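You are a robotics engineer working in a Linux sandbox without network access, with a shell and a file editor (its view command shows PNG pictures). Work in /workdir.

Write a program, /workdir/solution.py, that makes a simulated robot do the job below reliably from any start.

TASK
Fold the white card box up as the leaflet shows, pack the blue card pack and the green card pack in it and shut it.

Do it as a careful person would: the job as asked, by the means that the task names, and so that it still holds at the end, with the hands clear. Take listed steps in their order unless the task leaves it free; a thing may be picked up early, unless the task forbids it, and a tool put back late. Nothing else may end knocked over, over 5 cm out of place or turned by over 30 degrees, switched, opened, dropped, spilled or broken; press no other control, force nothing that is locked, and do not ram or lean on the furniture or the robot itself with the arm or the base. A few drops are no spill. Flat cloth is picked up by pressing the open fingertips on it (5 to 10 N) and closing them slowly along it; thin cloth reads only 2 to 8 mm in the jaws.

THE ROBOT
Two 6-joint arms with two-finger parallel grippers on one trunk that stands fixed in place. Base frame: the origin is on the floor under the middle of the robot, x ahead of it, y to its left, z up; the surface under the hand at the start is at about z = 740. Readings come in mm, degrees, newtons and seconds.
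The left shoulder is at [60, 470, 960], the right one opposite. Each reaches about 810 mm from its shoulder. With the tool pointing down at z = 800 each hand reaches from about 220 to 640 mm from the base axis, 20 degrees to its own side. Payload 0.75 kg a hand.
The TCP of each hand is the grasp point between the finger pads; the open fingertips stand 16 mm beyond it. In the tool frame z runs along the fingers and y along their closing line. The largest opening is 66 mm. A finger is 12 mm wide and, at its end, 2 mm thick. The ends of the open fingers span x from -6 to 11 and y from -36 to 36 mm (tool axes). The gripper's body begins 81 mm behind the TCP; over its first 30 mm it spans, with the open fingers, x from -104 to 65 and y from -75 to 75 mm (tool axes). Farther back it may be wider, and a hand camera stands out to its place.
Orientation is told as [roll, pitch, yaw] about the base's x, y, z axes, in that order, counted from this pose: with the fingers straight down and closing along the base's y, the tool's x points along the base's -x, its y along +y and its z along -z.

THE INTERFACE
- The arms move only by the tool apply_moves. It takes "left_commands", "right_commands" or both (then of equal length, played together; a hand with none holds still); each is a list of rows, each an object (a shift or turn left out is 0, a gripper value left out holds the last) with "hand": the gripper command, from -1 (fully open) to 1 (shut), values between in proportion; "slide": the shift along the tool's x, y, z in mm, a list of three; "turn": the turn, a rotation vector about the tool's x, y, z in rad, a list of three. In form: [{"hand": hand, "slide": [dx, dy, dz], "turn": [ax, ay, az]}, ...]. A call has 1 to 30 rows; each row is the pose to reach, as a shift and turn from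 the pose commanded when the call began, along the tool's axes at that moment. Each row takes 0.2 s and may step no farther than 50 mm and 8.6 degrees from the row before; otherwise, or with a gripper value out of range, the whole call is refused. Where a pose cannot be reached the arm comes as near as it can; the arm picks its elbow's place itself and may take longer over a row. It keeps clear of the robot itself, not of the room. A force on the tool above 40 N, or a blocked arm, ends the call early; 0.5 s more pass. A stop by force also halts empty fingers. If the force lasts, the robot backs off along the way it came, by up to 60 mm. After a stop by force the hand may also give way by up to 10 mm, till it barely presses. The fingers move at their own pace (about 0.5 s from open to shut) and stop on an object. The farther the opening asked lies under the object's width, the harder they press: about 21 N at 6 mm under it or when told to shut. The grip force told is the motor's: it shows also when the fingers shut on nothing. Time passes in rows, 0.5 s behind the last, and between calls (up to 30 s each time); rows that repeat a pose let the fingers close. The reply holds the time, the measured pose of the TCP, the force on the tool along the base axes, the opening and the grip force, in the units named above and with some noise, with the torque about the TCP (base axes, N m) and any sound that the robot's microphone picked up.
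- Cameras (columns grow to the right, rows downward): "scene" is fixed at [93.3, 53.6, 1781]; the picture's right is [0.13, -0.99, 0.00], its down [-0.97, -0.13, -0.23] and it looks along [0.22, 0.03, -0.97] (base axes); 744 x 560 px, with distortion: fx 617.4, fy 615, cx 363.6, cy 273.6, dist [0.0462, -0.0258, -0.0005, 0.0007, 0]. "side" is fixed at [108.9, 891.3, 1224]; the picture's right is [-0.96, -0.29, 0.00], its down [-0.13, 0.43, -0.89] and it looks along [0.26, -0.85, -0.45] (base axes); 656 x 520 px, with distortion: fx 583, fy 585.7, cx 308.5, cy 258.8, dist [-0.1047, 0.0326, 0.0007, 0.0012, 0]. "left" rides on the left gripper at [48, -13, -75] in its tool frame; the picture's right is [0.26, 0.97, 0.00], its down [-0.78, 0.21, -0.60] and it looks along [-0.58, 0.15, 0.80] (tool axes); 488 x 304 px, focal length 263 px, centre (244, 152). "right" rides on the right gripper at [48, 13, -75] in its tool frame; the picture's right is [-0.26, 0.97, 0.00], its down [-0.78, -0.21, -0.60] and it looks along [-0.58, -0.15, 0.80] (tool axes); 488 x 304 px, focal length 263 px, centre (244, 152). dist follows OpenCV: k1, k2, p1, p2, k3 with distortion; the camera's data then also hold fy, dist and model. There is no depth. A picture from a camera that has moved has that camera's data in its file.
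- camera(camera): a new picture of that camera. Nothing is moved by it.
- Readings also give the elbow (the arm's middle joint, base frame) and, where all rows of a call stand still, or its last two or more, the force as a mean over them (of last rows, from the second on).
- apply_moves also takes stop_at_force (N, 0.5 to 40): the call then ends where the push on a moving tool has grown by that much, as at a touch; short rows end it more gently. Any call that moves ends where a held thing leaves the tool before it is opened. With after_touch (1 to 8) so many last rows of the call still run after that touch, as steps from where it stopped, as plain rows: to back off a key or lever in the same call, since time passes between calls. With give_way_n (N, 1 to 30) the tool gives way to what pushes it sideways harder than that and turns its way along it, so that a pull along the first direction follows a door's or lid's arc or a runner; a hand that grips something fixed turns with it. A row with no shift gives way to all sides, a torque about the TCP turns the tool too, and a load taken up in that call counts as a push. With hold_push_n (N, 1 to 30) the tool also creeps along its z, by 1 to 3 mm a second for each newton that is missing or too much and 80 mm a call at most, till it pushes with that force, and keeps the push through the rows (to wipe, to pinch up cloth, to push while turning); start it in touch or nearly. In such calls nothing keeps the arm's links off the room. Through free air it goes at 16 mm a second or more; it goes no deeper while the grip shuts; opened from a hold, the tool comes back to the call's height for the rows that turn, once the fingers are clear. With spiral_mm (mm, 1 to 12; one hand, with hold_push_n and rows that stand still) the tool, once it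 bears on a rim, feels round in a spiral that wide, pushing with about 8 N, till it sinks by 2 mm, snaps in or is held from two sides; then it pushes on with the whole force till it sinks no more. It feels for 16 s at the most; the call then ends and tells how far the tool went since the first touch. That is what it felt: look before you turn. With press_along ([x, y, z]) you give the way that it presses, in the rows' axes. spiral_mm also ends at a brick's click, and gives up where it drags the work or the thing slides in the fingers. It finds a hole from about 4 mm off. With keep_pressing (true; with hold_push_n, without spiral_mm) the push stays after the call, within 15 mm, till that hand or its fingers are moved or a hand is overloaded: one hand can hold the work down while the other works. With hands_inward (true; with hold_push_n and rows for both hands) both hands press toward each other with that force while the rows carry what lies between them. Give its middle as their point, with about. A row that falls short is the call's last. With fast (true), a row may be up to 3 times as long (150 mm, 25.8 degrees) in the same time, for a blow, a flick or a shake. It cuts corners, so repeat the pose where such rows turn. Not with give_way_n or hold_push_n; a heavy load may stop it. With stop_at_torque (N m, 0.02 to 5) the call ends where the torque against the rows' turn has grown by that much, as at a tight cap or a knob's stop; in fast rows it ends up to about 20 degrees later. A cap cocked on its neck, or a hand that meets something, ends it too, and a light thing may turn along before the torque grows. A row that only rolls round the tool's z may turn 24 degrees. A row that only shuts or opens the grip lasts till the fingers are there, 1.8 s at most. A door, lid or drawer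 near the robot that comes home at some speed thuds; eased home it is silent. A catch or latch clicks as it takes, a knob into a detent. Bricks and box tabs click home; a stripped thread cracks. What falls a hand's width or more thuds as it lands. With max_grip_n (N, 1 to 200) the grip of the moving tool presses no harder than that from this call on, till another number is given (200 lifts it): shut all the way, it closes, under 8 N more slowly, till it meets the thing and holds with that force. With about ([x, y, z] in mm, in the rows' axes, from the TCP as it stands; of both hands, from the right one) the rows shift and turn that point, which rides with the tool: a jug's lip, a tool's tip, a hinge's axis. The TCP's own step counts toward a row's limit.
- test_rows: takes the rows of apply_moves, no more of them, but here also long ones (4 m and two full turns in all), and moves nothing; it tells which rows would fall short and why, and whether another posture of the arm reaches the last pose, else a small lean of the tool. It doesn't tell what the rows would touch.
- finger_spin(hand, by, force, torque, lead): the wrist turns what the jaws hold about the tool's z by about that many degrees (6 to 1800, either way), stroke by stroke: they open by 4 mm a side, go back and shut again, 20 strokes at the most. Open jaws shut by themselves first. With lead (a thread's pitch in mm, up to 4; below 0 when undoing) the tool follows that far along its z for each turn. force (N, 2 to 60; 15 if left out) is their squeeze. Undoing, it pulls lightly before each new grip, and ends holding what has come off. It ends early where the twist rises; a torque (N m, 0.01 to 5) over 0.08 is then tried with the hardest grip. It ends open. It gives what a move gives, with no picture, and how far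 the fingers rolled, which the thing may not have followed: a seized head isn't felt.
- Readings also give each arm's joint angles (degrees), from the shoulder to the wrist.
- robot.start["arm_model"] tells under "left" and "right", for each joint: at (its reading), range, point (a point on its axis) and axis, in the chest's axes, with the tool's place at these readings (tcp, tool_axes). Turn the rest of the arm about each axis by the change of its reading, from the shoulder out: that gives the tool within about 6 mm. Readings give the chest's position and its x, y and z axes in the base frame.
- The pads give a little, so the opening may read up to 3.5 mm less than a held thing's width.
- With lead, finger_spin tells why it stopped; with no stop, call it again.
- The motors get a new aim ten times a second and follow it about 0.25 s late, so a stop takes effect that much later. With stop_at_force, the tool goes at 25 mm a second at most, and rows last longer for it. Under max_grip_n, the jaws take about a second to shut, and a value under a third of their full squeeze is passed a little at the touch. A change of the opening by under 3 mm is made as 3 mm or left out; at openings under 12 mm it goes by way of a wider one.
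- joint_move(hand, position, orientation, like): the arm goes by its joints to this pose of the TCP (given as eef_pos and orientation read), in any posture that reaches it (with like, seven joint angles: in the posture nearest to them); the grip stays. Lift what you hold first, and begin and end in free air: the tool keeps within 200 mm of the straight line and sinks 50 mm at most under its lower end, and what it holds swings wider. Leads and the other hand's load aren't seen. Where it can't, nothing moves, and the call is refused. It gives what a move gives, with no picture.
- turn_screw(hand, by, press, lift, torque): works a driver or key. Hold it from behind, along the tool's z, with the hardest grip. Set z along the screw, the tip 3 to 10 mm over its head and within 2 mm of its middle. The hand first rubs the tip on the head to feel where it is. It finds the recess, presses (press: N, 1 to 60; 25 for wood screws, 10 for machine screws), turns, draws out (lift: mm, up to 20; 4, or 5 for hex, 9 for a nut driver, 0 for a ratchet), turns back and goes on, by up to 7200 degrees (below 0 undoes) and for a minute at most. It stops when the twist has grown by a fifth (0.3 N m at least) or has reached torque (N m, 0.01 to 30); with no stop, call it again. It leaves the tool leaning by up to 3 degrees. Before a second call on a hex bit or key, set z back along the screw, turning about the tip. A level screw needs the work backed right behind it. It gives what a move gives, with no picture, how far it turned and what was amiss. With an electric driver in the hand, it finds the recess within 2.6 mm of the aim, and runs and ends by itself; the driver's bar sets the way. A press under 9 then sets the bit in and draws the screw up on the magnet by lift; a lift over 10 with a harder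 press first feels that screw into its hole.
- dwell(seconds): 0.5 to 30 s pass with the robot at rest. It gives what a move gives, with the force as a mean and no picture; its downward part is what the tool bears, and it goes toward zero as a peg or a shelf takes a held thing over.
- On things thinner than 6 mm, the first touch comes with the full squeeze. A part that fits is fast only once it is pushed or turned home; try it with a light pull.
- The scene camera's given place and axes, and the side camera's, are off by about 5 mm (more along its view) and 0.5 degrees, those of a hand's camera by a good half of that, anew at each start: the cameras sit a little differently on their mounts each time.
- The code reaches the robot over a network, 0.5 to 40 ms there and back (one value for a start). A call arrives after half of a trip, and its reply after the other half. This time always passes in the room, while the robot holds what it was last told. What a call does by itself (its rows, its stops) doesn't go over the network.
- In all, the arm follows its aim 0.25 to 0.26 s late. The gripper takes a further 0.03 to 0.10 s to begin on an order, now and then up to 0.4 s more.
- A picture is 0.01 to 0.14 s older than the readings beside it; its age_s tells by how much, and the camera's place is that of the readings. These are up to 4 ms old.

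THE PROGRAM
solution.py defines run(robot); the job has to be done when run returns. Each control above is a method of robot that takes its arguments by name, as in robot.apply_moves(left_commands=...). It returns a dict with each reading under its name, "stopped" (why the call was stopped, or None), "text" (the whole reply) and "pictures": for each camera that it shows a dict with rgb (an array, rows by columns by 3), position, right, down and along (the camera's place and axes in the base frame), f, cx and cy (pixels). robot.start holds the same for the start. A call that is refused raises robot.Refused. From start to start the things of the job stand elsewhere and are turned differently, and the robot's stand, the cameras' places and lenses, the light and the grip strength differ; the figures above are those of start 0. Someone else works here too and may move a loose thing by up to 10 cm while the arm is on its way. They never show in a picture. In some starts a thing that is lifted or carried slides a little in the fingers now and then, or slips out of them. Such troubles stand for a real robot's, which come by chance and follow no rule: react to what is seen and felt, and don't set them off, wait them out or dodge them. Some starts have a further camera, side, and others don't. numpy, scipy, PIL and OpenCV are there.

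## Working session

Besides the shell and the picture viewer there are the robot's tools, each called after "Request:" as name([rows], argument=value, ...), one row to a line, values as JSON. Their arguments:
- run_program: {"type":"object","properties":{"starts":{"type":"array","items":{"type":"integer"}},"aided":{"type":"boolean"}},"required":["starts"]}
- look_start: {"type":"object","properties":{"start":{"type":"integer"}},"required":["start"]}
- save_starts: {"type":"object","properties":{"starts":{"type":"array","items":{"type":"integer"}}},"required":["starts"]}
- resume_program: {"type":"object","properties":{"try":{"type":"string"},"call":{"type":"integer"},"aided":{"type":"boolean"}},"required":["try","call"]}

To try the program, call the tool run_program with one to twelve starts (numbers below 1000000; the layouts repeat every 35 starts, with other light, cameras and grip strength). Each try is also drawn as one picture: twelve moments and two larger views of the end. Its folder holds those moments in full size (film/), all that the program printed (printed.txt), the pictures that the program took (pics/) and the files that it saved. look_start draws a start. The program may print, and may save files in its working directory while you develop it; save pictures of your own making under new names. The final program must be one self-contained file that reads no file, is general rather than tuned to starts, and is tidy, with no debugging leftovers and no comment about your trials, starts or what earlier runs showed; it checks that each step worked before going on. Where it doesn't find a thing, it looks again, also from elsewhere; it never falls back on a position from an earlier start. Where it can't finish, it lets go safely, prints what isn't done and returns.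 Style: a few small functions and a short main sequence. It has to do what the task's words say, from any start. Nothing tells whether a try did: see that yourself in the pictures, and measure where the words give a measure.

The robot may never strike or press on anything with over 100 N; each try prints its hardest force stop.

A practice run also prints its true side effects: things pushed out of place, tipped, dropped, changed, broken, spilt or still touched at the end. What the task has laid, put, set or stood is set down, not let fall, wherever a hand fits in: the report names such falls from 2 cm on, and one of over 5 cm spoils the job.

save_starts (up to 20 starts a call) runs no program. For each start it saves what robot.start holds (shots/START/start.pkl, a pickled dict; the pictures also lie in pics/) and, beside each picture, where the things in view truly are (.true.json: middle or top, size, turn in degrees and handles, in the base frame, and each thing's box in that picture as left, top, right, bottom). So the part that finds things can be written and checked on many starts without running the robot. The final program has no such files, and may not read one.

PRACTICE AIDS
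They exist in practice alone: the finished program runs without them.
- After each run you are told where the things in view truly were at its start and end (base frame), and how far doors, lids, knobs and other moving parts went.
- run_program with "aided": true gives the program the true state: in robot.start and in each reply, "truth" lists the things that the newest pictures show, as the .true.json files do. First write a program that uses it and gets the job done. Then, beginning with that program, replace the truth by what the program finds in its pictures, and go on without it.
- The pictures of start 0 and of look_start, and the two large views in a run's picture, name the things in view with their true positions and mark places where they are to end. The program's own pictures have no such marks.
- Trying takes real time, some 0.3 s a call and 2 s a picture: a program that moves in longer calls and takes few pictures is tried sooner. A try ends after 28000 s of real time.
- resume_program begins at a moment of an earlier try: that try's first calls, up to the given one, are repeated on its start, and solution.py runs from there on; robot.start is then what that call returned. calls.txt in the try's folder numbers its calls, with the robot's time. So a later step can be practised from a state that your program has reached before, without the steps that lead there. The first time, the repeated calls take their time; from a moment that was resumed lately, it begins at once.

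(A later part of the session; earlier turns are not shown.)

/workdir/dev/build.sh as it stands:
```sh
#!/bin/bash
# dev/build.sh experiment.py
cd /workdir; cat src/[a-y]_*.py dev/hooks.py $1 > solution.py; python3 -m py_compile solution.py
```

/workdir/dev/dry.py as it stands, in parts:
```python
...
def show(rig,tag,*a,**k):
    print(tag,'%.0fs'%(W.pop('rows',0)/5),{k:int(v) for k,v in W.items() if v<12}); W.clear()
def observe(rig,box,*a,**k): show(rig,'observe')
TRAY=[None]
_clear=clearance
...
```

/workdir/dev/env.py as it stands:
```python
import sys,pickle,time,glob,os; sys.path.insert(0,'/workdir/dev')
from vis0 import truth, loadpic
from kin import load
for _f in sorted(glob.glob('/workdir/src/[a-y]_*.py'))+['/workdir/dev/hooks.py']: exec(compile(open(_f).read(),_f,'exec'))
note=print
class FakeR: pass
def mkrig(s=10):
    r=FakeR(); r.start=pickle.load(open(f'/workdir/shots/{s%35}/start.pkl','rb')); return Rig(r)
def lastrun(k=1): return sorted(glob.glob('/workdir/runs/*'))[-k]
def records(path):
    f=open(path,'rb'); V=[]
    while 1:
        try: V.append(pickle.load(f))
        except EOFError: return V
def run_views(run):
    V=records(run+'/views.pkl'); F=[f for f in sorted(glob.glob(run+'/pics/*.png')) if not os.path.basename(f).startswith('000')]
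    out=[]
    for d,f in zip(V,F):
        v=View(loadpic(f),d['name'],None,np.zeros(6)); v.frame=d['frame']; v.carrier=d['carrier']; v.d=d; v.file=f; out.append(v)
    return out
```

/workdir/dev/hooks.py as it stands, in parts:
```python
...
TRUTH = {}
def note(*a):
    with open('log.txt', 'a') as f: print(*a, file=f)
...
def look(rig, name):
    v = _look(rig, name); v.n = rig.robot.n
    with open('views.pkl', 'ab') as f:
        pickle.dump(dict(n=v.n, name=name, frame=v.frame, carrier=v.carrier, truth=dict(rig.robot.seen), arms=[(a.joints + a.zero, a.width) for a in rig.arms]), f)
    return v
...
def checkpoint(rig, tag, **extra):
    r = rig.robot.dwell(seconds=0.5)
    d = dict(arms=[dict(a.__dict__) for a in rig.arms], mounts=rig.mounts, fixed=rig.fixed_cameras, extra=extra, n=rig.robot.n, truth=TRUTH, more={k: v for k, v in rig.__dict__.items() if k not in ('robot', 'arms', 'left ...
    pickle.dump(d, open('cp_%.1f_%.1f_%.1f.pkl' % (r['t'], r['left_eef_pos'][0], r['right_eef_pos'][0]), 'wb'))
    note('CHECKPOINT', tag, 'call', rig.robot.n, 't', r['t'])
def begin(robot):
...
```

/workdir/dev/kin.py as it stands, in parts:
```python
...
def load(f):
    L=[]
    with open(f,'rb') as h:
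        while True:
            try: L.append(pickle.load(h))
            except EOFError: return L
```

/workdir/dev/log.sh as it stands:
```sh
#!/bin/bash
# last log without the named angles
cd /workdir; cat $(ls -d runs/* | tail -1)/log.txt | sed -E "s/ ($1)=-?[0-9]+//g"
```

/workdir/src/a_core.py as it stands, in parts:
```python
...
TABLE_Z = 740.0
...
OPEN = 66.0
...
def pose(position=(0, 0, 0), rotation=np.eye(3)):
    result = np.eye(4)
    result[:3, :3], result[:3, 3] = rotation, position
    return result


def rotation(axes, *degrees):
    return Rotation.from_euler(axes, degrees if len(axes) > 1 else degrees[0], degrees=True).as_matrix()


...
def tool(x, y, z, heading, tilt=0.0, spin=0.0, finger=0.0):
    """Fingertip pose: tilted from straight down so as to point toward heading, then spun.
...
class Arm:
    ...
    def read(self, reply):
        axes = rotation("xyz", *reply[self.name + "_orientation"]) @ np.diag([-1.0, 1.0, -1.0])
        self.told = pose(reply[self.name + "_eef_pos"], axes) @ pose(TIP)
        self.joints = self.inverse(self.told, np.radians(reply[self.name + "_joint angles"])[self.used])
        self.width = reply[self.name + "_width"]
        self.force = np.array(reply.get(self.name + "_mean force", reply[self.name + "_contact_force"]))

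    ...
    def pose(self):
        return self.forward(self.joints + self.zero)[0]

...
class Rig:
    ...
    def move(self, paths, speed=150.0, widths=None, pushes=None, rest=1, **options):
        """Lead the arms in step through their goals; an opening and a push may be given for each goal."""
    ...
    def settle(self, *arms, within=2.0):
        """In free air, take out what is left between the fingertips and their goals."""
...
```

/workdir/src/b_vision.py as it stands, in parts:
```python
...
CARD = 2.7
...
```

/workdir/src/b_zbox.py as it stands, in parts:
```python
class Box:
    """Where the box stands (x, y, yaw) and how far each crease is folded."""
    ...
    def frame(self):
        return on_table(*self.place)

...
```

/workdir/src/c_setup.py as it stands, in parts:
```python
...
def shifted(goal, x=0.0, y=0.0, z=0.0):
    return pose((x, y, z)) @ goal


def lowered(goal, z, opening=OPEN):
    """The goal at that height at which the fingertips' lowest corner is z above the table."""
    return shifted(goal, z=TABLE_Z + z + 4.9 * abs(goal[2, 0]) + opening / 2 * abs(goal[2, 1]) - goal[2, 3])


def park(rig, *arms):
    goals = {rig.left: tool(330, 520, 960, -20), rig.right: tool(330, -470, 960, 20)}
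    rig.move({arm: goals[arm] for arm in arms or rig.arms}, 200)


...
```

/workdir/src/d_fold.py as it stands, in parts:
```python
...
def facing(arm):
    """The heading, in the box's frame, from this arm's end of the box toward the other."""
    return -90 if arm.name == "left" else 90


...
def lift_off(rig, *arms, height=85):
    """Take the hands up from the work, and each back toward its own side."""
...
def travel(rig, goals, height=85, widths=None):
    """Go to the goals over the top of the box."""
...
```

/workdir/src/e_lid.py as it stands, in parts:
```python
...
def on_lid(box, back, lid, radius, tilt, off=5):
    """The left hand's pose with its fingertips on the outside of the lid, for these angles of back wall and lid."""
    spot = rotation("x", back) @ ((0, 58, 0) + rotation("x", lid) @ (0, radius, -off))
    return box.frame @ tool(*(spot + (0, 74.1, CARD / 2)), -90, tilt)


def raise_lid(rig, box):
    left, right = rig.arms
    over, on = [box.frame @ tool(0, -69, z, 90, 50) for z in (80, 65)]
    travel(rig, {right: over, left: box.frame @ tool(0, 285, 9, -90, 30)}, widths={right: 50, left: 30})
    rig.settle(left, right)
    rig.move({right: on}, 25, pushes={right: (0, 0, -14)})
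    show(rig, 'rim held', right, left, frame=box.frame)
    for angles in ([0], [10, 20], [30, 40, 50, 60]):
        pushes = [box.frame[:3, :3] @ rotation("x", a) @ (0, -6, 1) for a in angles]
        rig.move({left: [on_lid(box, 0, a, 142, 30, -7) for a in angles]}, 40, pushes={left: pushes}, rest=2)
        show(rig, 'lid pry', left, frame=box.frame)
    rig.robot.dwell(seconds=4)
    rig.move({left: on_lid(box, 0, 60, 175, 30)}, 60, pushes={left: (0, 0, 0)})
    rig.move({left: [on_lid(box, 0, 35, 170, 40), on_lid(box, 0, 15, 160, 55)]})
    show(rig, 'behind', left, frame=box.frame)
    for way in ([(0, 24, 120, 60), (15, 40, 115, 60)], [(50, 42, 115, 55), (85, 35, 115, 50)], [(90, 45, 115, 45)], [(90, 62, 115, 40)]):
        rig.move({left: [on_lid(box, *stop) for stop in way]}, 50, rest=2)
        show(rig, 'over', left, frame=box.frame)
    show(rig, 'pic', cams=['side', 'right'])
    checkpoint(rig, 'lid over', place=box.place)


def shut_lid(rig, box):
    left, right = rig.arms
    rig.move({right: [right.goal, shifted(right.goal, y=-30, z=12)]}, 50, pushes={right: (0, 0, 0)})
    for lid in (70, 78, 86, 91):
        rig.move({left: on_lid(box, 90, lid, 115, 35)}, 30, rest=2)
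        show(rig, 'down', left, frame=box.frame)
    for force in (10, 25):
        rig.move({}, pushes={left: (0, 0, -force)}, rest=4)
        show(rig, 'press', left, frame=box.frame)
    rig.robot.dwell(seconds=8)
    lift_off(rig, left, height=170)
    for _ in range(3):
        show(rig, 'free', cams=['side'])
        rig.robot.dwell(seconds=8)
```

Request:
resume_program(try="028_start10", call=294, aided=true)

```text
start 10: the program ran to its end; ended at 783 s after 44 calls; force stops 0; side effects: none; picture: runs/029_start10/film.png
truly, at the start (base frame, mm): white card box middle [325.0, 65.0, 741.0], turned -7.0 degrees; blue card pack middle [506.0, -212.0, 748.0], turned 19.0 degrees; white card box inside top [325.0, 67.0, 743.0], turned -7.0 degrees; green card pack middle [441.0, 472.0, 748.0], turned 21.0 degrees; white card box right lid wing middle [454.0, 256.0, 741.0], turned to 0.0 degrees (shut 90.0, open 0.0); white card box lid flap middle [362.0, 358.0, 741.0], turned to 0.0 degrees (shut 90.0, open 0.0); white card box lid middle [350.0, 265.0, 741.0], turned to -0.0 degrees (shut 90.0, open 0.0); white card box right back ear middle [452.0, 151.0, 741.0], turned to 0.0 degrees (shut 90.0, open 0.0); white card box front wall middle [312.0, -37.0, 741.0], turned to -0.0 degrees (shut 90.0, open 0.0); white card box wall top middle [308.0, -69.0, 741.0], turned to -0.0 degrees (shut 90.0, open 0.0); white card box inner wall middle [305.0, -101.0, 741.0], turned to -0.0 degrees (shut 90.0, open 0.0); white card box left front ear middle [198.0, -20.0, 741.0], turned to -0.0 degrees (shut 90.0, open 0.0); white card box back wall middle [338.0, 168.0, 741.0], turned to -0.0 degrees (shut 90.0, open 0.0); white card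 box left lid wing middle [248.0, 281.0, 741.0], turned to 0.0 degrees (shut 90.0, open 0.0); white card box left side middle [211.0, 80.0, 741.0], turned to -0.0 degrees (shut 90.0, open 0.0); white card box right front ear middle [427.0, -48.0, 741.0], turned to -0.0 degrees (shut 90.0, open 0.0)
truly, at the end (base frame, mm): white card box middle [357.0, -11.0, 741.0], turned 0.0 degrees; blue card pack middle [506.0, -212.0, 748.0], turned 19.0 degrees; white card box inside top [357.0, -9.0, 743.0], turned 0.0 degrees; green card pack middle [441.0, 472.0, 748.0], turned 21.0 degrees; white card box wall top middle [357.0, -81.0, 800.0], turned to 75.7 degrees (shut 90.0, open 0.0); white card box front wall middle [357.0, -85.0, 771.0], turned to 89.7 degrees (shut 90.0, open 0.0); white card box inner wall middle [357.0, -78.0, 773.0], turned to 103.4 degrees (shut 90.0, open 0.0); white card box right front ear middle [414.0, -81.0, 771.0], turned to 89.6 degrees (shut 90.0, open 0.0); white card box left side middle [271.0, -11.0, 771.0], turned to 91.3 degrees (shut 90.0, open 0.0); white card box right side middle [444.0, -10.0, 771.0], turned to 88.8 degrees (shut 90.0, open 0.0); white card box right back ear middle [415.0, 64.0, 771.0], turned to 82.2 degrees (shut 90.0, open 0.0); white card box left back ear middle [300.0, 61.0, 770.0], turned to 88.7 degrees (shut 90.0, open 0.0); white card box back wall middle [356.0, 93.0, 741.0], turned to 0.0 degrees (shut 90.0, open 0.0); white card box left lid wing middle [276.0, 194.0, 763.0], turned to 95.3 degrees (shut 90.0, open 0.0); white card box right lid wing middle [439.0, 194.0, 763.0], turned to 89.0 degrees (shut 90.0, open 0.0); white card box lid middle [356.0, 191.0, 741.0], turned to 0.0 degrees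 (shut 90.0, open 0.0)
truly, parts that move: white card box right lid wing turns from 90 (shut) to 0 (open) degrees: 0 at the start, 0 to 89.1 on the way, 89 at the end; white card box lid flap turns from 90 (shut) to 0 (open) degrees: 0 at the start, 0 to 168.2 on the way, 100.9 at the end; white card box lid turns from 90 (shut) to 0 (open) degrees: -0 at the start, -0 to 0.1 on the way, 0 at the end; white card box right back ear turns from 90 (shut) to 0 (open) degrees: 0 at the start, 0 to 82.5 on the way, 82.2 at the end; white card box front wall turns from 90 (shut) to 0 (open) degrees: -0 at the start, -0 to 90.4 on the way, 89.7 at the end; white card box wall top turns from 90 (shut) to 0 (open) degrees: -0 at the start, -0 to 77.9 on the way, 75.7 at the end; white card box inner wall turns from 90 (shut) to 0 (open) degrees: -0 at the start, -0 to 103.7 on the way, 103.4 at the end; white card box left front ear turns from 90 (shut) to 0 (open) degrees: -0 at the start, -0 to -0 on the way, -0 at the end
```

```bash
cd /workdir && dev/log.sh 'SF|SN|eFF|eNF|eFB|eNB|F|rim|in'; ls runs/029_start10 runs/029_start10/pics
```

```text
resumed /workdir/runs/028_start10/cp_675.5_357.6_370.3.pkl 0.0999999999999659
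296 observe | box[ 355 -190  742] -8 t0 wF=89 wN=95 flap=101
304 observe | box[356 -12 742] 0 t0 flap=101
CHECKPOINT home call 305 t 693.7
309 rim held R[ -2.3 -72.5  61.8] e[-2.3 -3.5 -3.2] F[-5 -5 19] w48 L[  0.7 284.3   9.6] e[ 0.7 -0.7  0.6] F[-2  1  1] w30 | box[356 -12 741] 0 t0 wF=89 wN=95 flap=101
310 lid pry L[  1.6 266.2  12.2] e[ 1.6 -7.9  3.8] F[-2  3  2] w30 | box[356 -12 741] 0 t0 wF=89 wN=95 flap=126
311 lid pry L[ -3.7 253.8  60.7] e[-3.7 -9.3  4.2] F[ 0  0 -2] w30 | box[356 -12 741] 0 t0 wF=89 wN=95 flap=101
312 lid pry L[ -5.  193.6 126.7] e[-5.  -3.4 -1.1] F[ 0  0 -2] w30 | box[356 -12 741] 0 t0 wF=89 wN=95 flap=101
315 behind L[  2.5 286.6  40.7] e[ 2.5 -1.4  2.7] F[-2  0  2] w30 | box[356 -12 741] 0 t0 wF=89 wN=95 flap=101
316 over L[  2.6 199.9 110.1] e[ 2.6 -0.3  2.4] F[ 0  0 -2] w30 | box[356 -12 742] 0 t0 wF=89 wN=95 flap=101
317 over L[  0.2  27.8 159.5] e[ 0.2  1.8 -1.7] F[-3  2  1] w30 | box[356 -11 742] 0 t0 wF=89 wN=95
318 over L[  2.   -2.2 141.6] e[ 2.   1.5 -2.6] F[-2  2  1] w30 | box[356 -11 742] 0 t0 wF=89 wN=95
319 over L[ -0.3 -23.2 115.1] e[-0.3  1.9 -2.7] F[-2  3  0] w30 | box[356 -11 742] 0 t0 wF=89 wN=95
321 pic | box[356 -11 742] 0 t0 wF=89 wN=95
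CHECKPOINT lid over call 322 t 731.5
324 down L[  0.7 -30.  100.8] e[ 0.7  2.3 -2.6] F[-2  3  0] w30 | box[357 -11 741] 0 t0 wF=89 wN=95
325 down L[  1.7 -35.1  85.3] e[ 1.7  2.3 -2.8] F[-3  3  1] w30 | box[357 -11 741] 0 t0 wF=89 wN=95
326 down L[  1.6 -37.1  69.1] e[ 1.6  3.2 -3.3] F[-2  3  1] w30 | box[357 -11 741] 0 t0 wF=89 wN=95
327 down L[  2.4 -38.   59.2] e[ 2.4  3.  -3.2] F[-2  3  1] w30 | box[357 -11 741] 0 t0 wF=89 wN=95
328 press L[  0.6 -34.4  45.1] e[  0.6   6.6 -17.2] F[0 1 1] w30 | box[357 -11 741] 0 t0 wF=89 wN=95
329 press L[ -8.8 -21.   18.5] e[ -8.8  20.  -43.8] F[0 0 1] w30 | box[357 -11 741] 0 t0 wF=89 wN=95
332 free | box[357 -11 741] 0 t0 wF=89 wN=95
334 free | box[357 -11 741] 0 t0 wF=89 wN=95
336 free | box[357 -11 741] 0 t0 wF=89 wN=95
CHECKPOINT shut call 338 t 783.4
runs/029_start10:
calls.txt
cp_693.7_329.2_354.7.pkl
cp_731.5_357.4_348.5.pkl
cp_783.4_357.6_350.4.pkl
film
film.png
log.txt
pics
printed.txt
solution.py
trace.pkl
views.pkl

runs/029_start10/pics:
351_scene.json
351_scene.png
352_side.json
352_side.png
359_scene.json
359_scene.png
360_side.json
360_side.png
377_side.json
377_side.png
378_right.json
378_right.png
389_side.json
389_side.png
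391_side.json
391_side.png
394_side.json
394_side.png
```

View /workdir/runs/029_start10/film.png

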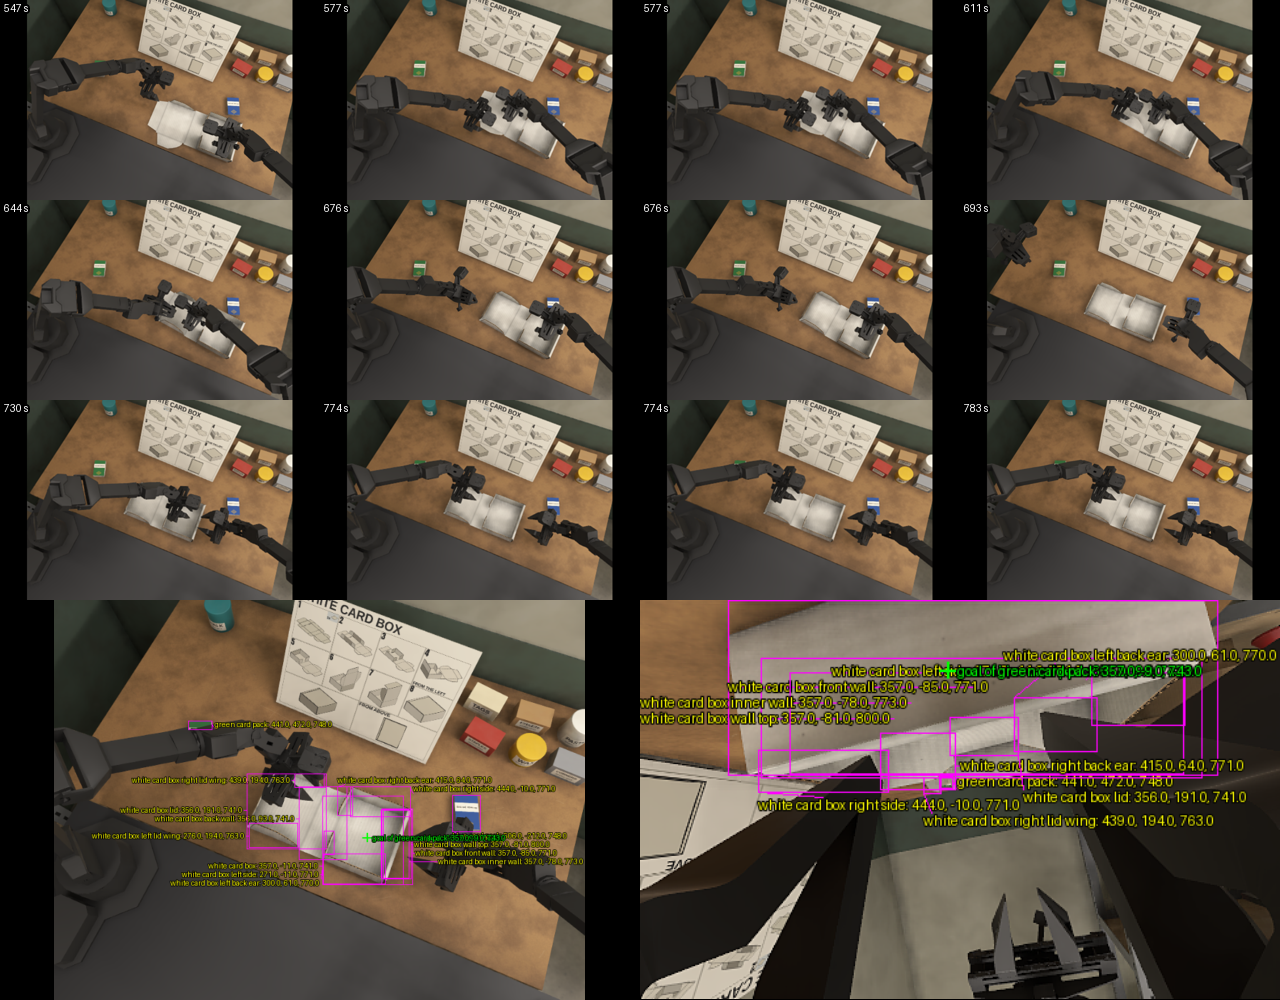

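```bash
cd /workdir && python3 - <<'E'
import re
s=open('src/e_lid.py').read()
s=s.replace('''    for angles in ([0], [10, 20], [30, 40, 50, 60]):
        pushes = [box.frame[:3, :3] @ rotation("x", a) @ (0, -6, 1) for a in angles]
        rig.move({left: [on_lid(box, 0, a, 142, 30, -7) for a in angles]}, 40, pushes={left: pushes}, rest=2)
''','''    rig.move({left: [lowered(left.goal, -2), on_lid(box, 0, 0, 143, 30, 1)]}, 25, pushes={left: [(0, 0, -3), (0, -4, -3)]})
    for angles in ([0], [10, 20], [30, 40, 50, 60]):
        pushes = [box.frame[:3, :3] @ rotation("x", a) @ (0, -6, a / 40) for a in angles]
        rig.move({left: [on_lid(box, 0, a, 143, 30, 1) for a in angles]}, 40, pushes={left: pushes}, rest=2)
''')
open('src/e_lid.py','w').write(s)
E
cat > dev/x6.py <<'E'
observe = true_observe
def run(robot):
    rig, st = begin(robot); L, R = rig.arms
    rig.offset = np.array([4, 1.9, 0]); box = Box(st['place']); observe(rig, box)
    raise_lid(rig, box); shut_lid(rig, box)
    checkpoint(rig, 'shut', place=box.place)
E
dev/build.sh dev/x6.py
```

```text
(no output)
```

Request:
resume_program(try="029_start10", call=305, aided=true)

```text
start 10: the program ran to its end; ended at 784 s after 35 calls; force stops 0; side effects: none; picture: runs/030_start10/film.png
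truly, at the start (base frame, mm): white card box middle [325.0, 65.0, 741.0], turned -7.0 degrees; blue card pack middle [506.0, -212.0, 748.0], turned 19.0 degrees; white card box inside top [325.0, 67.0, 743.0], turned -7.0 degrees; green card pack middle [441.0, 472.0, 748.0], turned 21.0 degrees; white card box right lid wing middle [454.0, 256.0, 741.0], turned to 0.0 degrees (shut 90.0, open 0.0); white card box lid flap middle [362.0, 358.0, 741.0], turned to 0.0 degrees (shut 90.0, open 0.0); white card box lid middle [350.0, 265.0, 741.0], turned to -0.0 degrees (shut 90.0, open 0.0); white card box right back ear middle [452.0, 151.0, 741.0], turned to 0.0 degrees (shut 90.0, open 0.0); white card box front wall middle [312.0, -37.0, 741.0], turned to -0.0 degrees (shut 90.0, open 0.0); white card box wall top middle [308.0, -69.0, 741.0], turned to -0.0 degrees (shut 90.0, open 0.0); white card box inner wall middle [305.0, -101.0, 741.0], turned to -0.0 degrees (shut 90.0, open 0.0); white card box left front ear middle [198.0, -20.0, 741.0], turned to -0.0 degrees (shut 90.0, open 0.0); white card box back wall middle [338.0, 168.0, 741.0], turned to -0.0 degrees (shut 90.0, open 0.0); white card box left lid wing middle [248.0, 281.0, 741.0], turned to 0.0 degrees (shut 90.0, open 0.0); white card box left side middle [211.0, 80.0, 741.0], turned to -0.0 degrees (shut 90.0, open 0.0); white card box right front ear middle [427.0, -48.0, 741.0], turned to -0.0 degrees (shut 90.0, open 0.0)
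truly, at the end (base frame, mm): white card box middle [356.0, -10.0, 741.0], turned 0.0 degrees; blue card pack middle [506.0, -212.0, 748.0], turned 19.0 degrees; white card box inside top [356.0, -8.0, 743.0], turned 0.0 degrees; green card pack middle [441.0, 472.0, 748.0], turned 21.0 degrees; white card box wall top middle [356.0, -81.0, 800.0], turned to 75.7 degrees (shut 90.0, open 0.0); white card box front wall middle [356.0, -84.0, 771.0], turned to 89.7 degrees (shut 90.0, open 0.0); white card box inner wall middle [356.0, -77.0, 773.0], turned to 103.4 degrees (shut 90.0, open 0.0); white card box left side middle [271.0, -10.0, 771.0], turned to 91.3 degrees (shut 90.0, open 0.0); white card box right side middle [444.0, -10.0, 771.0], turned to 88.8 degrees (shut 90.0, open 0.0); white card box right back ear middle [415.0, 65.0, 771.0], turned to 82.2 degrees (shut 90.0, open 0.0); white card box left back ear middle [300.0, 62.0, 770.0], turned to 88.7 degrees (shut 90.0, open 0.0); white card box back wall middle [357.0, 93.0, 742.0], turned to 0.0 degrees (shut 90.0, open 0.0); white card box left lid wing middle [277.0, 195.0, 763.0], turned to 95.3 degrees (shut 90.0, open 0.0); white card box right lid wing middle [439.0, 194.0, 763.0], turned to 89.0 degrees (shut 90.0, open 0.0); white card box lid middle [357.0, 191.0, 742.0], turned to -0.0 degrees (shut 90.0, open 0.0); white card box lid flap middle [357.0, 255.0, 766.0], turned to 100.8 degrees (shut 90.0, open 0.0)
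truly, parts that move: white card box right lid wing turns from 90 (shut) to 0 (open) degrees: 0 at the start, 0 to 89.1 on the way, 89 at the end; white card box lid flap turns from 90 (shut) to 0 (open) degrees: 0 at the start, 0 to 113.9 on the way, 100.8 at the end; white card box lid turns from 90 (shut) to 0 (open) degrees: -0 at the start, -0 to 0.1 on the way, -0 at the end; white card box right back ear turns from 90 (shut) to 0 (open) degrees: 0 at the start, 0 to 82.3 on the way, 82.2 at the end; white card box front wall turns from 90 (shut) to 0 (open) degrees: -0 at the start, -0 to 90.4 on the way, 89.7 at the end; white card box wall top turns from 90 (shut) to 0 (open) degrees: -0 at the start, -0 to 76.7 on the way, 75.7 at the end; white card box inner wall turns from 90 (shut) to 0 (open) degrees: -0 at the start, -0 to 103.7 on the way, 103.4 at the end; white card box left front ear turns from 90 (shut) to 0 (open) degrees: -0 at the start, -0 to -0 on the way, -0 at the end
```

```bash
cd /workdir && dev/log.sh 'SF|SN|eFF|eNF|eFB|eNB|F|rim|in'
```

```text
resumed /workdir/runs/029_start10/cp_693.7_329.2_354.7.pkl 0.19999999999998863
307 observe | box[356 -12 742] 0 t0 wN=95 flap=101
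310 rim held R[ -2.  -71.7  62.3] e[-2.  -2.7 -2.7] F[-3 -4 20] w49 L[  0.7 283.3   9.3] e[ 0.7 -1.7  0.3] F[0 0 0] w30 | box[356 -12 741] 0 t0 wF=89 wN=95 flap=101
312 lid pry L[  3.2 274.3   3. ] e[ 3.2 -0.8  2.7] F[-1  7  6] w30 | box[356 -12 741] 0 t0 wF=89 wN=95 flap=114
313 lid pry L[ -4.2 258.3  52.3] e[-4.2 -8.6  3. ] F[-1  0 -3] w30 | box[356 -12 741] 0 t0 wF=89 wN=95 flap=102
314 lid pry L[ -6.8 200.1 123.3] e[-6.8 -4.3 -1.4] F[ 0  0 -2] w30 | box[356 -12 741] 0 t0 wF=89 wN=95 flap=101
317 behind L[  2.6 287.3  39.9] e[ 2.6 -0.6  2. ] F[-3  0  2] w30 | box[356 -12 741] 0 t0 wF=89 wN=95 flap=101
318 over L[  2.  201.5 110.1] e[2.  1.4 2.4] F[ 0  1 -2] w30 | box[356 -11 742] 0 t0 wF=89 wN=95 flap=101
319 over L[  1.1  28.2 158.3] e[ 1.1  2.2 -2.9] F[-2  3  0] w30 | box[356 -11 742] 0 t0 wF=89 wN=95 flap=101
320 over L[ -0.   -0.8 139.8] e[-0.   2.8 -4.4] F[-2  3  1] w30 | box[356 -11 742] 0 t0 wF=89 wN=95 flap=101
321 over L[  0.9 -22.  114. ] e[ 0.9  3.1 -3.7] F[-2  3  1] w30 | box[356 -11 742] 0 t0 wF=89 wN=95 flap=101
323 pic | box[356 -11 742] 0 t0 wF=89 wN=95 flap=101
CHECKPOINT lid over call 324 t 732.0
326 down L[  2.  -28.9  99.2] e[ 2.   3.4 -4.1] F[-2  3  1] w30 | box[356 -10 741] 0 t0 wF=89 wN=95 flap=101
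327 down L[  2.  -33.1  83.7] e[ 2.   4.3 -4.5] F[-2  3  1] w30 | box[356 -10 741] 0 t0 wF=89 wN=95 flap=101
328 down L[  2.4 -36.3  67.6] e[ 2.4  3.9 -4.7] F[-2  3  2] w30 | box[356 -10 741] 0 t0 wF=89 wN=95 flap=101
329 down L[  2.6 -36.9  57.1] e[ 2.6  4.1 -5.2] F[-2  3  1] w30 | box[356 -10 741] 0 t0 wF=89 wN=95 flap=101
330 press L[ -0.1 -32.4  44.3] e[ -0.1   8.6 -18.1] F[1 0 1] w30 | box[356 -10 741] 0 t0 wF=89 wN=95 flap=101
331 press L[ -9.3 -20.3  17.7] e[ -9.3  20.6 -44.7] F[ 1 -1  1] w30 | box[356 -10 741] 0 t0 wF=89 wN=95 flap=101
334 free | box[356 -10 741] 0 t0 wF=89 wN=95 flap=101
336 free | box[356 -10 741] 0 t0 wF=89 wN=95 flap=101
338 free | box[356 -10 741] 0 t0 wF=89 wN=95 flap=101
CHECKPOINT shut call 340 t 783.9
```

```bash
cd /workdir && python3 - <<'E'
s=open('src/e_lid.py').read()
a=s.index('def raise_lid'); b=s.index('def shut_lid')
s=s[:a]+'''def raise_lid(rig, box):
    left, right = rig.arms
    grip = box.frame @ tool(0, -70.7, 35, 0, 15)
    tipped = box.frame @ pose((0, -75, 0), rotation("x", 20)) @ pose((0, 75, 0)) @ tool(0, -70.7, 35, 0, 15)
    travel(rig, {right: grip, left: box.frame @ tool(0, 290, 12, -90, 55)}, widths={right: 40, left: 30})
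    rig.move({}, widths={right: 0}, rest=3)
    rig.move({right: tipped}, 20, rest=2)
    show(rig, 'tipped', right, frame=box.frame, cams=['side'])
    rig.move({left: box.frame @ tool(0, 235, 12, -90, 55)}, 60)
    rig.move({right: grip, left: box.frame @ tool(0, 235, 30, -90, 58)}, 20, rest=2)
    show(rig, 'under', left, frame=box.frame)
    rig.move({}, widths={right: 40}, rest=2)
    over, on = [box.frame @ tool(0, -69, z, 90, 50) for z in (80, 65)]
    travel(rig, {right: over}, widths={right: 50})
    rig.settle(right)
    rig.move({right: on}, 25, pushes={right: (0, 0, -14)})
    show(rig, 'rim held', right, left, frame=box.frame)
    for way in ([(20, 15, 110, 60)], [(40, 30, 110, 60)], [(60, 40, 110, 60)], [(85, 35, 110, 55)], [(90, 45, 110, 45)], [(90, 62, 110, 40)]):
        rig.move({left: [on_lid(box, *stop) for stop in way]}, 50, rest=2)
        show(rig, 'over', left, frame=box.frame)
    show(rig, 'pic', cams=['side', 'right'])
    checkpoint(rig, 'lid over', place=box.place)


'''+s[b:]
open('src/e_lid.py','w').write(s)
E
cat tmp/d4.py; cat > tmp/d5.py <<'E'
exec(open('/workdir/dev/dry.py').read())
box=Box((358,-10,0)); park(rig); show(rig,'park')
raise_lid(rig,box); shut_lid(rig,box)
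E
sed -i 's/^TRAY=\[None\]/TRAY=[None]\ndef checkpoint(*a,**k): pass/' dev/dry.py; python3 tmp/d5.py; dev/build.sh dev/x6.py
```

```text
exec(open('/workdir/dev/dry.py').read())
checkpoint=lambda *a,**k:None
park(rig); show(rig,'park')
box=Box((358,0,0)); raise_lid(rig,box); shut_lid(rig,box)
park 3s {}
tipped 7s {'Ltable': 9}
under 4s {'Ltable': 9}
rim held 7s {'Rjump': 1, 'Rwrist': 10}
over 2s {}
over 3s {}
over 2s {}
over 2s {}
over 2s {}
over 2s {}
pic 0s {}
down 4s {}
down 2s {}
down 2s {}
down 1s {}
press 2s {}
press 2s {}
free 4s {}
free 0s {}
free 0s {}
```

Request:
resume_program(try="029_start10", call=305, aided=true)

```text
start 10: the program ran to its end; ended at 780 s after 36 calls; force stops 0; side effects: none; picture: runs/031_start10/film.png
truly, at the start (base frame, mm): white card box middle [325.0, 65.0, 741.0], turned -7.0 degrees; blue card pack middle [506.0, -212.0, 748.0], turned 19.0 degrees; white card box inside top [325.0, 67.0, 743.0], turned -7.0 degrees; green card pack middle [441.0, 472.0, 748.0], turned 21.0 degrees; white card box right lid wing middle [454.0, 256.0, 741.0], turned to 0.0 degrees (shut 90.0, open 0.0); white card box lid flap middle [362.0, 358.0, 741.0], turned to 0.0 degrees (shut 90.0, open 0.0); white card box lid middle [350.0, 265.0, 741.0], turned to -0.0 degrees (shut 90.0, open 0.0); white card box right back ear middle [452.0, 151.0, 741.0], turned to 0.0 degrees (shut 90.0, open 0.0); white card box front wall middle [312.0, -37.0, 741.0], turned to -0.0 degrees (shut 90.0, open 0.0); white card box wall top middle [308.0, -69.0, 741.0], turned to -0.0 degrees (shut 90.0, open 0.0); white card box inner wall middle [305.0, -101.0, 741.0], turned to -0.0 degrees (shut 90.0, open 0.0);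 white card box left front ear middle [198.0, -20.0, 741.0], turned to -0.0 degrees (shut 90.0, open 0.0); white card box back wall middle [338.0, 168.0, 741.0], turned to -0.0 degrees (shut 90.0, open 0.0); white card box left lid wing middle [248.0, 281.0, 741.0], turned to 0.0 degrees (shut 90.0, open 0.0); white card box left side middle [211.0, 80.0, 741.0], turned to -0.0 degrees (shut 90.0, open 0.0); white card box right front ear middle [427.0, -48.0, 741.0], turned to -0.0 degrees (shut 90.0, open 0.0)
truly, at the end (base frame, mm): white card box middle [355.0, -236.0, 741.0], turned 0.0 degrees; blue card pack middle [506.0, -212.0, 748.0], turned 19.0 degrees; green card pack middle [441.0, 472.0, 748.0], turned 21.0 degrees; white card box back wall middle [355.0, -134.0, 750.0], turned to 16.0 degrees (shut 90.0, open 0.0); white card box right back ear middle [413.0, -161.0, 771.0], turned to 82.4 degrees (shut 90.0, open 0.0); white card box left back ear middle [298.0, -164.0, 770.0], turned to 87.7 degrees (shut 90.0, open 0.0); white card box lid middle [355.0, -39.0, 776.0], turned to -0.5 degrees (shut 90.0, open 0.0); white card box left lid wing middle [275.0, -42.0, 798.0], turned to 95.2 degrees (shut 90.0, open 0.0); white card box right lid wing middle [437.0, -42.0, 798.0], turned to 89.0 degrees (shut 90.0, open 0.0); white card box lid flap middle [355.0, 16.0, 816.0], turned to 100.7 degrees (shut 90.0, open 0.0); white card box left side middle [269.0, -236.0, 771.0], turned to 91.0 degrees (shut 90.0, open 0.0); white card box right side middle [442.0, -236.0, 771.0], turned to 88.5 degrees (shut 90.0, open 0.0); white card box wall top middle [355.0, -307.0, 800.0], turned to 74.7 degrees (shut 90.0, open 0.0); white card box inner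 wall middle [355.0, -303.0, 773.0], turned to 104.4 degrees (shut 90.0, open 0.0); white card box front wall middle [355.0, -310.0, 771.0], turned to 89.7 degrees (shut 90.0, open 0.0); leaflet middle [699.0, 121.0, 873.0], turned -93.0 degrees
truly, parts that move: white card box right lid wing turns from 90 (shut) to 0 (open) degrees: 0 at the start, 0 to 89 on the way, 89 at the end; white card box lid flap turns from 90 (shut) to 0 (open) degrees: 0 at the start, 0 to 107.4 on the way, 100.7 at the end; white card box lid turns from 90 (shut) to 0 (open) degrees: -0 at the start, -0.5 to 9.5 on the way, -0.5 at the end; white card box right back ear turns from 90 (shut) to 0 (open) degrees: 0 at the start, 0 to 85.3 on the way, 82.4 at the end; white card box front wall turns from 90 (shut) to 0 (open) degrees: -0 at the start, -0 to 90.4 on the way, 89.7 at the end; white card box wall top turns from 90 (shut) to 0 (open) degrees: -0 at the start, -0 to 75.7 on the way, 74.7 at the end; white card box inner wall turns from 90 (shut) to 0 (open) degrees: -0 at the start, -0 to 104.6 on the way, 104.4 at the end; white card box left front ear turns from 90 (shut) to 0 (open) degrees: -0 at the start, -0 to -0 on the way, -0 at the end
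```

```bash
cd /workdir && dev/log.sh 'SF|SN|eFF|eNF|eFB|eNB|F|rim|in'
```

```text
resumed /workdir/runs/029_start10/cp_693.7_329.2_354.7.pkl 0.19999999999998863
307 observe | box[356 -12 742] 0 t0 wN=95 flap=101
311 tipped R[ -1.2 -81.6  35.5] e[-1.2  1.3  1.1] F[ 2  3 -2] w9 | box[355 -15 766] 0 t19 B=-2 wF=89 wN=95 flap=101
313 under L[  2.9 234.1  31.9] e[ 2.9 -0.9  1.9] F[ 2  0 -4] w30 | box[357 -11 745] -1 t2 B=12 lid=9 wF=89 wN=95 flap=101
316 rim held R[ -1.3 -70.4  60.1] e[-1.3 -1.4 -4.9] F[-4 -3 14] w50 L[  2.7 234.6  32.4] e[ 2.7 -0.4  2.4] F[ 2  0 -3] w30 | box[357 -20 753] -1 t9 B=3 lid=2 wF=89 wN=95 flap=101
317 over L[  0.8 222.1  83.2] e[0.8 0.5 3.1] F[ 2 -1 -3] w30 | box[358 -32 763] 0 t17 lid=2 wF=89 wN=95 flap=101
318 over L[  2.3 162.8 141.9] e[2.3 1.9 1.7] F[ 0  0 -3] w30 | box[359 -73 775] 0 t27 lid=2 wF=89 wN=95 flap=101
319 over L[  0.8  90.9 158.5] e[ 0.8  2.  -2.3] F[-2  3  1] w30 | box[ 357 -103  777] -1 t29 B=8 lid=6 wF=89 wN=95 flap=101
320 over L[  3.5  32.4 152.5] e[ 3.5  3.9 -4.4] F[-2  4  0] w30 | box[ 357 -103  778] -1 t29 B=24 lid=9 wF=89 wN=95 flap=101
321 over L[  4.6   5.6 136.1] e[ 4.6  5.7 -4.5] F[-3  5  0] w30 | box[ 357 -103  778] -1 t29 B=38 lid=4 wF=89 wN=95 flap=101
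322 over L[  6.7 -14.9 113. ] e[ 6.7  5.8 -2.4] F[-3  6  1] w30 | box[ 359 -119  772] 1 t25 B=45 lid=1 wF=89 wN=95 flap=101
324 pic | box[ 359 -119  772] 1 t25 B=45 lid=1 wF=89 wN=95 flap=101
CHECKPOINT lid over call 325 t 727.7
327 down L[  4.6 -28.4 101.3] e[ 4.6  3.8 -2.1] F[-2  4  1] w30 | box[ 355 -164  767] -1 t21 B=38 lid=7 wF=89 wN=95 flap=101
328 down L[  4.5 -33.6  85.6] e[ 4.5  3.7 -2.5] F[-2  4  1] w30 | box[ 352 -169  760] -3 t14 B=44 lid=10 wF=89 wN=95 flap=101
329 down L[  3.3 -37.1  69.6] e[ 3.3  3.2 -2.8] F[-3  3  1] w30 | box[ 355 -215  762] -1 t16 B=30 lid=5 wF=89 wN=95 flap=101
330 down L[  3.7 -37.8  60.9] e[ 3.7  3.2 -1.5] F[-2  3  1] w30 | box[ 356 -221  760] -1 t15 B=30 lid=5 wF=89 wN=95 flap=102
331 press L[  0.1 -33.4  44.6] e[  0.1   7.6 -17.8] F[0 1 1] w30 | box[ 356 -232  756] 0 t12 B=29 lid=4 wF=89 wN=95 flap=104
332 press L[ -9.5 -19.9  18.1] e[ -9.5  21.1 -44.2] F[0 0 1] w30 | box[ 354 -244  750] 1 t6 B=28 lid=4 wF=89 wN=95 flap=107
335 free | box[ 355 -236  741] 0 t0 B=16 wF=89 wN=95 flap=101
337 free | box[ 355 -236  741] 0 t0 B=16 wF=89 wN=95 flap=101
339 free | box[ 355 -236  741] 0 t0 B=16 wF=89 wN=95 flap=101
CHECKPOINT shut call 341 t 779.5
```

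```bash
cd /workdir && cat dev/vis0.py | head -30; python3 - <<'E'
import sys; sys.path.insert(0,'dev')
import json,glob
for s in range(35):
    T={}
    for f in glob.glob(f'shots/{s}/pics/*.true.json'):
        d=json.load(open(f))
        for t in (d if isinstance(d,list) else d.get('things',d.get('truth',[]))): T[t['name']]=t
    if s==0: print(T['blue card pack'], list(T))
    print(s,*['%s %s %d'%(k[:5],[int(v) for v in T[k]['centre'][:2]],T[k]['yaw']) for k in ('white card box','blue card pack','green card pack') if k in T], T['blue card pack']['size'], T['green card pack']['size'] if 'green card pack' in T else None)
E
```

```text
import numpy as np, cv2, json, glob, pickle
def project(pic, P):
    d=np.asarray(P,float)-pic['position']
    z=d@np.asarray(pic['along']); x=d@np.asarray(pic['right'])/z; y=d@np.asarray(pic['down'])/z
    k1,k2,p1,p2,k3=pic.get('dist',[0]*5)
    r=x*x+y*y; g=1+k1*r+k2*r*r+k3*r**3
    return np.stack([pic['cx']+pic['f']*(x*g+2*p1*x*y+p2*(r+2*x*x)),pic['cy']+pic.get('fy',pic['f'])*(y*g+p1*(r+2*y*y)+2*p2*x*y)],-1)
def truth(s):
    th={}
    for f in glob.glob(f'/workdir/shots/{s}/pics/*.true.json'):
        for t in json.load(open(f))['things']: th[t['name']]=t
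    return th
def loadpic(f):
    p=json.load(open(f[:-4]+'.json')); p['rgb']=cv2.imread(f)[...,::-1].copy()
    for k in ('position','right','down','along'): p[k]=np.array(p[k])
    return p
{'name': 'blue card pack', 'centre': [341.0, -277.0, 748.0], 'size': [85.0, 55.0, 17.0], 'yaw': 79.0, 'tilt': 0, 'foot_top_z': [740.0, 757.0]} ['white card box', 'blue card pack', 'white card box inside', 'green card pack', 'white card box wall top', 'white card box front wall', 'white card box inner wall', 'white card box right front ear', 'white card box lid', 'white card box right side', 'white card box back wall', 'white card box left front ear', 'white card box right lid wing', 'white card box lid flap', 'white card box left lid wing', 'white card box right back ear']
0 white [316, 9] -10 blue  [341, -277] 79 green [415, 431] -54 [85.0, 55.0, 17.0] [85.0, 55.0, 17.0]
1 white [292, 60] -18 blue  [403, -284] 70 green [479, 382] 104 [85.0, 55.0, 17.0] [85.0, 55.0, 17.0]
2 white [323, 218] 28 blue  [406, -138] 37 green [423, 516] 63 [85.0, 55.0, 17.0] [85.0, 55.0, 17.0]
3 white [330, 62] -21 blue  [366, -269] -15 green [300, 396] -115 [85.0, 55.0, 17.0] [85.0, 55.0, 17.0]
4 white [298, 87] 30 blue  [405, -247] -69 green [494, 532] -120 [85.0, 55.0, 17.0] [85.0, 55.0, 17.0]
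5 white [358, 17] -22 blue  [317, -328] -8 green [297, 454] 164 [85.0, 55.0, 17.0] [85.0, 55.0, 17.0]
6 white [336, 133] -12 blue  [360, -253] 1 green [512, 471] -119 [85.0, 55.0, 17.0] [85.0, 55.0, 17.0]
7 white [408, 55] 17 blue  [289, -299] -179 green [373, 500] -140 [85.0, 55.0, 17.0] [85.0, 55.0, 17.0]
8 white [358, 118] 33 blue  [438, -293] 20 green [542, 470] 50 [85.0, 55.0, 17.0] [85.0, 55.0, 17.0]
9 white [407, 64] 24 blue  [333, -348] 171 green [505, 493] 100 [85.0, 55.0, 17.0] [85.0, 55.0, 17.0]
10 white [325, 65] -7 blue  [506, -212] 19 green [441, 472] 21 [85.0, 55.0, 17.0] [85.0, 55.0, 17.0]
11 white [443, 197] 7 blue  [301, -221] -178 green [363, 566] 0 [85.0, 55.0, 17.0] [85.0, 55.0, 17.0]
12 white [338, 7] 16 blue  [333, -359] -56 green [340, 435] -60 [85.0, 55.0, 17.0] [85.0, 55.0, 17.0]
13 white [324, 11] 24 blue  [380, -256] -120 green [404, 546] 104 [85.0, 55.0, 17.0] [85.0, 55.0, 17.0]
14 white [373, 50] 4 blue  [443, -226] -169 green [346, 436] 82 [85.0, 55.0, 17.0] [85.0, 55.0, 17.0]
15 white [282, 93] -25 blue  [356, -289] -82 green [402, 470] 3 [85.0, 55.0, 17.0] [85.0, 55.0, 17.0]
16 white [353, 144] -11 blue  [463, -276] 121 green [304, 498] 41 [85.0, 55.0, 17.0] [85.0, 55.0, 17.0]
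17 white [370, 29] -24 blue  [483, -287] -96 green [373, 426] 54 [85.0, 55.0, 17.0] [85.0, 55.0, 17.0]
18 white [282, 109] -26 blue  [354, -200] 105 green [481, 505] -67 [85.0, 55.0, 17.0] [85.0, 55.0, 17.0]
19 white [332, 73] 32 blue  [307, -254] -117 green [472, 370] -110 [85.0, 55.0, 17.0] [85.0, 55.0, 17.0]
20 white [296, 84] -30 blue  [486, -157] -69 green [349, 510] -92 [85.0, 55.0, 17.0] [85.0, 55.0, 17.0]
21 white [411, 89] 34 blue  [450, -309] -136 green [500, 509] 2 [85.0, 55.0, 17.0] [85.0, 55.0, 17.0]
22 white [389, -7] -10 blue  [336, -261] 146 green [461, 477] 54 [85.0, 55.0, 17.0] [85.0, 55.0, 17.0]
23 white [374, 110] -11 blue  [364, -218] -146 green [335, 471] 149 [85.0, 55.0, 17.0] [85.0, 55.0, 17.0]
24 white [323, 54] 23 blue  [477, -337] -135 green [457, 415] 82 [85.0, 55.0, 17.0] [85.0, 55.0, 17.0]
25 white [424, 20] -7 blue  [359, -289] 161 green [515, 509] 31 [85.0, 55.0, 17.0] [85.0, 55.0, 17.0]
26 white [298, -1] 28 blue  [500, -257] 64 green [431, 521] -130 [85.0, 55.0, 17.0] [85.0, 55.0, 17.0]
27 white [386, 5] 27 blue  [431, -319] 172 green [298, 470] 76 [85.0, 55.0, 17.0] [85.0, 55.0, 17.0]
28 white [335, 94] -27 blue  [290, -232] -81 green [303, 487] -45 [85.0, 55.0, 17.0] [85.0, 55.0, 17.0]
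29 white [421, 105] 4 blue  [430, -198] 147 green [326, 471] 99 [85.0, 55.0, 17.0] [85.0, 55.0, 17.0]
30 white [399, 61] -9 blue  [515, -297] -113 green [406, 477] 170 [85.0, 55.0, 17.0] [85.0, 55.0, 17.0]
31 white [386, 207] -28 blue  [504, -190] -83 green [313, 468] -105 [85.0, 55.0, 17.0] [85.0, 55.0, 17.0]
32 white [345, 41] 2 blue  [427, -232] -13 green [368, 496] 152 [85.0, 55.0, 17.0] [85.0, 55.0, 17.0]
33 white [396, 67] 10 blue  [338, -229] -69 green [316, 559] -130 [85.0, 55.0, 17.0] [85.0, 55.0, 17.0]
34 white [400, 32] 18 blue  [364, -252] 95 green [347, 419] -106 [85.0, 55.0, 17.0] [85.0, 55.0, 17.0]
```

```bash
cd /workdir && cat > src/f_pack.py <<'E'


# ---------------------------------------------------------------- the packs

def pick_pack(rig, arm, colour):
    x, y, yaw = find_pack(rig, colour)
    middle = facing(arm) / 3
    grip = tool(x, y, TABLE_Z + 4, middle + (yaw - middle + 90) % 180 - 90)
    travel(rig, {arm: shifted(grip, z=24)}, widths={arm: OPEN})
    rig.settle(arm, within=1.5)
    rig.move({arm: grip}, 40, rest=2)
    show(rig, 'at pack', arm)
    rig.move({}, widths={arm: 0}, rest=4, max_grip_n=12)
    show(rig, 'gripped', arm); note(rig.robot.last[arm.name + '_gripper_force'])


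def put_pack(rig, arm, spot):
    travel(rig, {arm: shifted(spot, z=14)}, 78)
    rig.settle(arm)
    show(rig, 'over spot', arm)
    rig.move({arm: spot}, 25, pushes={arm: (0, 0, -4)}, rest=2)
    show(rig, 'set', arm)
    rig.move({}, widths={arm: 61}, pushes={arm: (0, 0, 0)}, rest=2, max_grip_n=200)
    lift_off(rig, arm)
    show(rig, 'put', cams=['scene']); note([(k, v['centre'], v['yaw'], v['tilt']) for k, v in TRUTH.items() if 'pack' in k])
E
cat >> dev/hooks.py <<'E'
def true_pack(rig, colour):
    rig.look('scene'); t = TRUTH[colour + ' card pack']; return (*t['centre'][:2], t['yaw'])
E
cat > dev/x6.py <<'E'
observe = true_observe; find_pack = true_pack
def run(robot):
    rig, st = begin(robot); L, R = rig.arms
    rig.offset = np.array([4, 1.9, 0]); box = Box(st['place']); observe(rig, box)
    for arm, colour, x in ((R, 'blue', 32), (L, 'green', -32)):
        pick_pack(rig, arm, colour); put_pack(rig, arm, box.frame @ tool(x, 8, CARD + 4, facing(arm))); park(rig, arm)
    observe(rig, box)
    checkpoint(rig, 'packed', place=box.place)
    raise_lid(rig, box); shut_lid(rig, box)
    checkpoint(rig, 'shut', place=box.place)
E
python3 - <<'E'
s=open('/workdir/src/e_lid.py').read()
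s=s.replace("left: box.frame @ tool(0, 235, 30, -90, 58)}","left: box.frame @ tool(0, 240, 12, -90, 55)}").replace("tool(0, 235, 12, -90, 55)}, 60","tool(0, 240, 12, -90, 55)}, 60")
s=s.replace("rig.move({right: on}, 25, pushes={right: (0, 0, -14)})","rig.move({right: on}, 25, pushes={right: (0, 3, -20)})")
open('/workdir/src/e_lid.py','w').write(s)
E
dev/build.sh dev/x6.py
```

```text
(no output)
```

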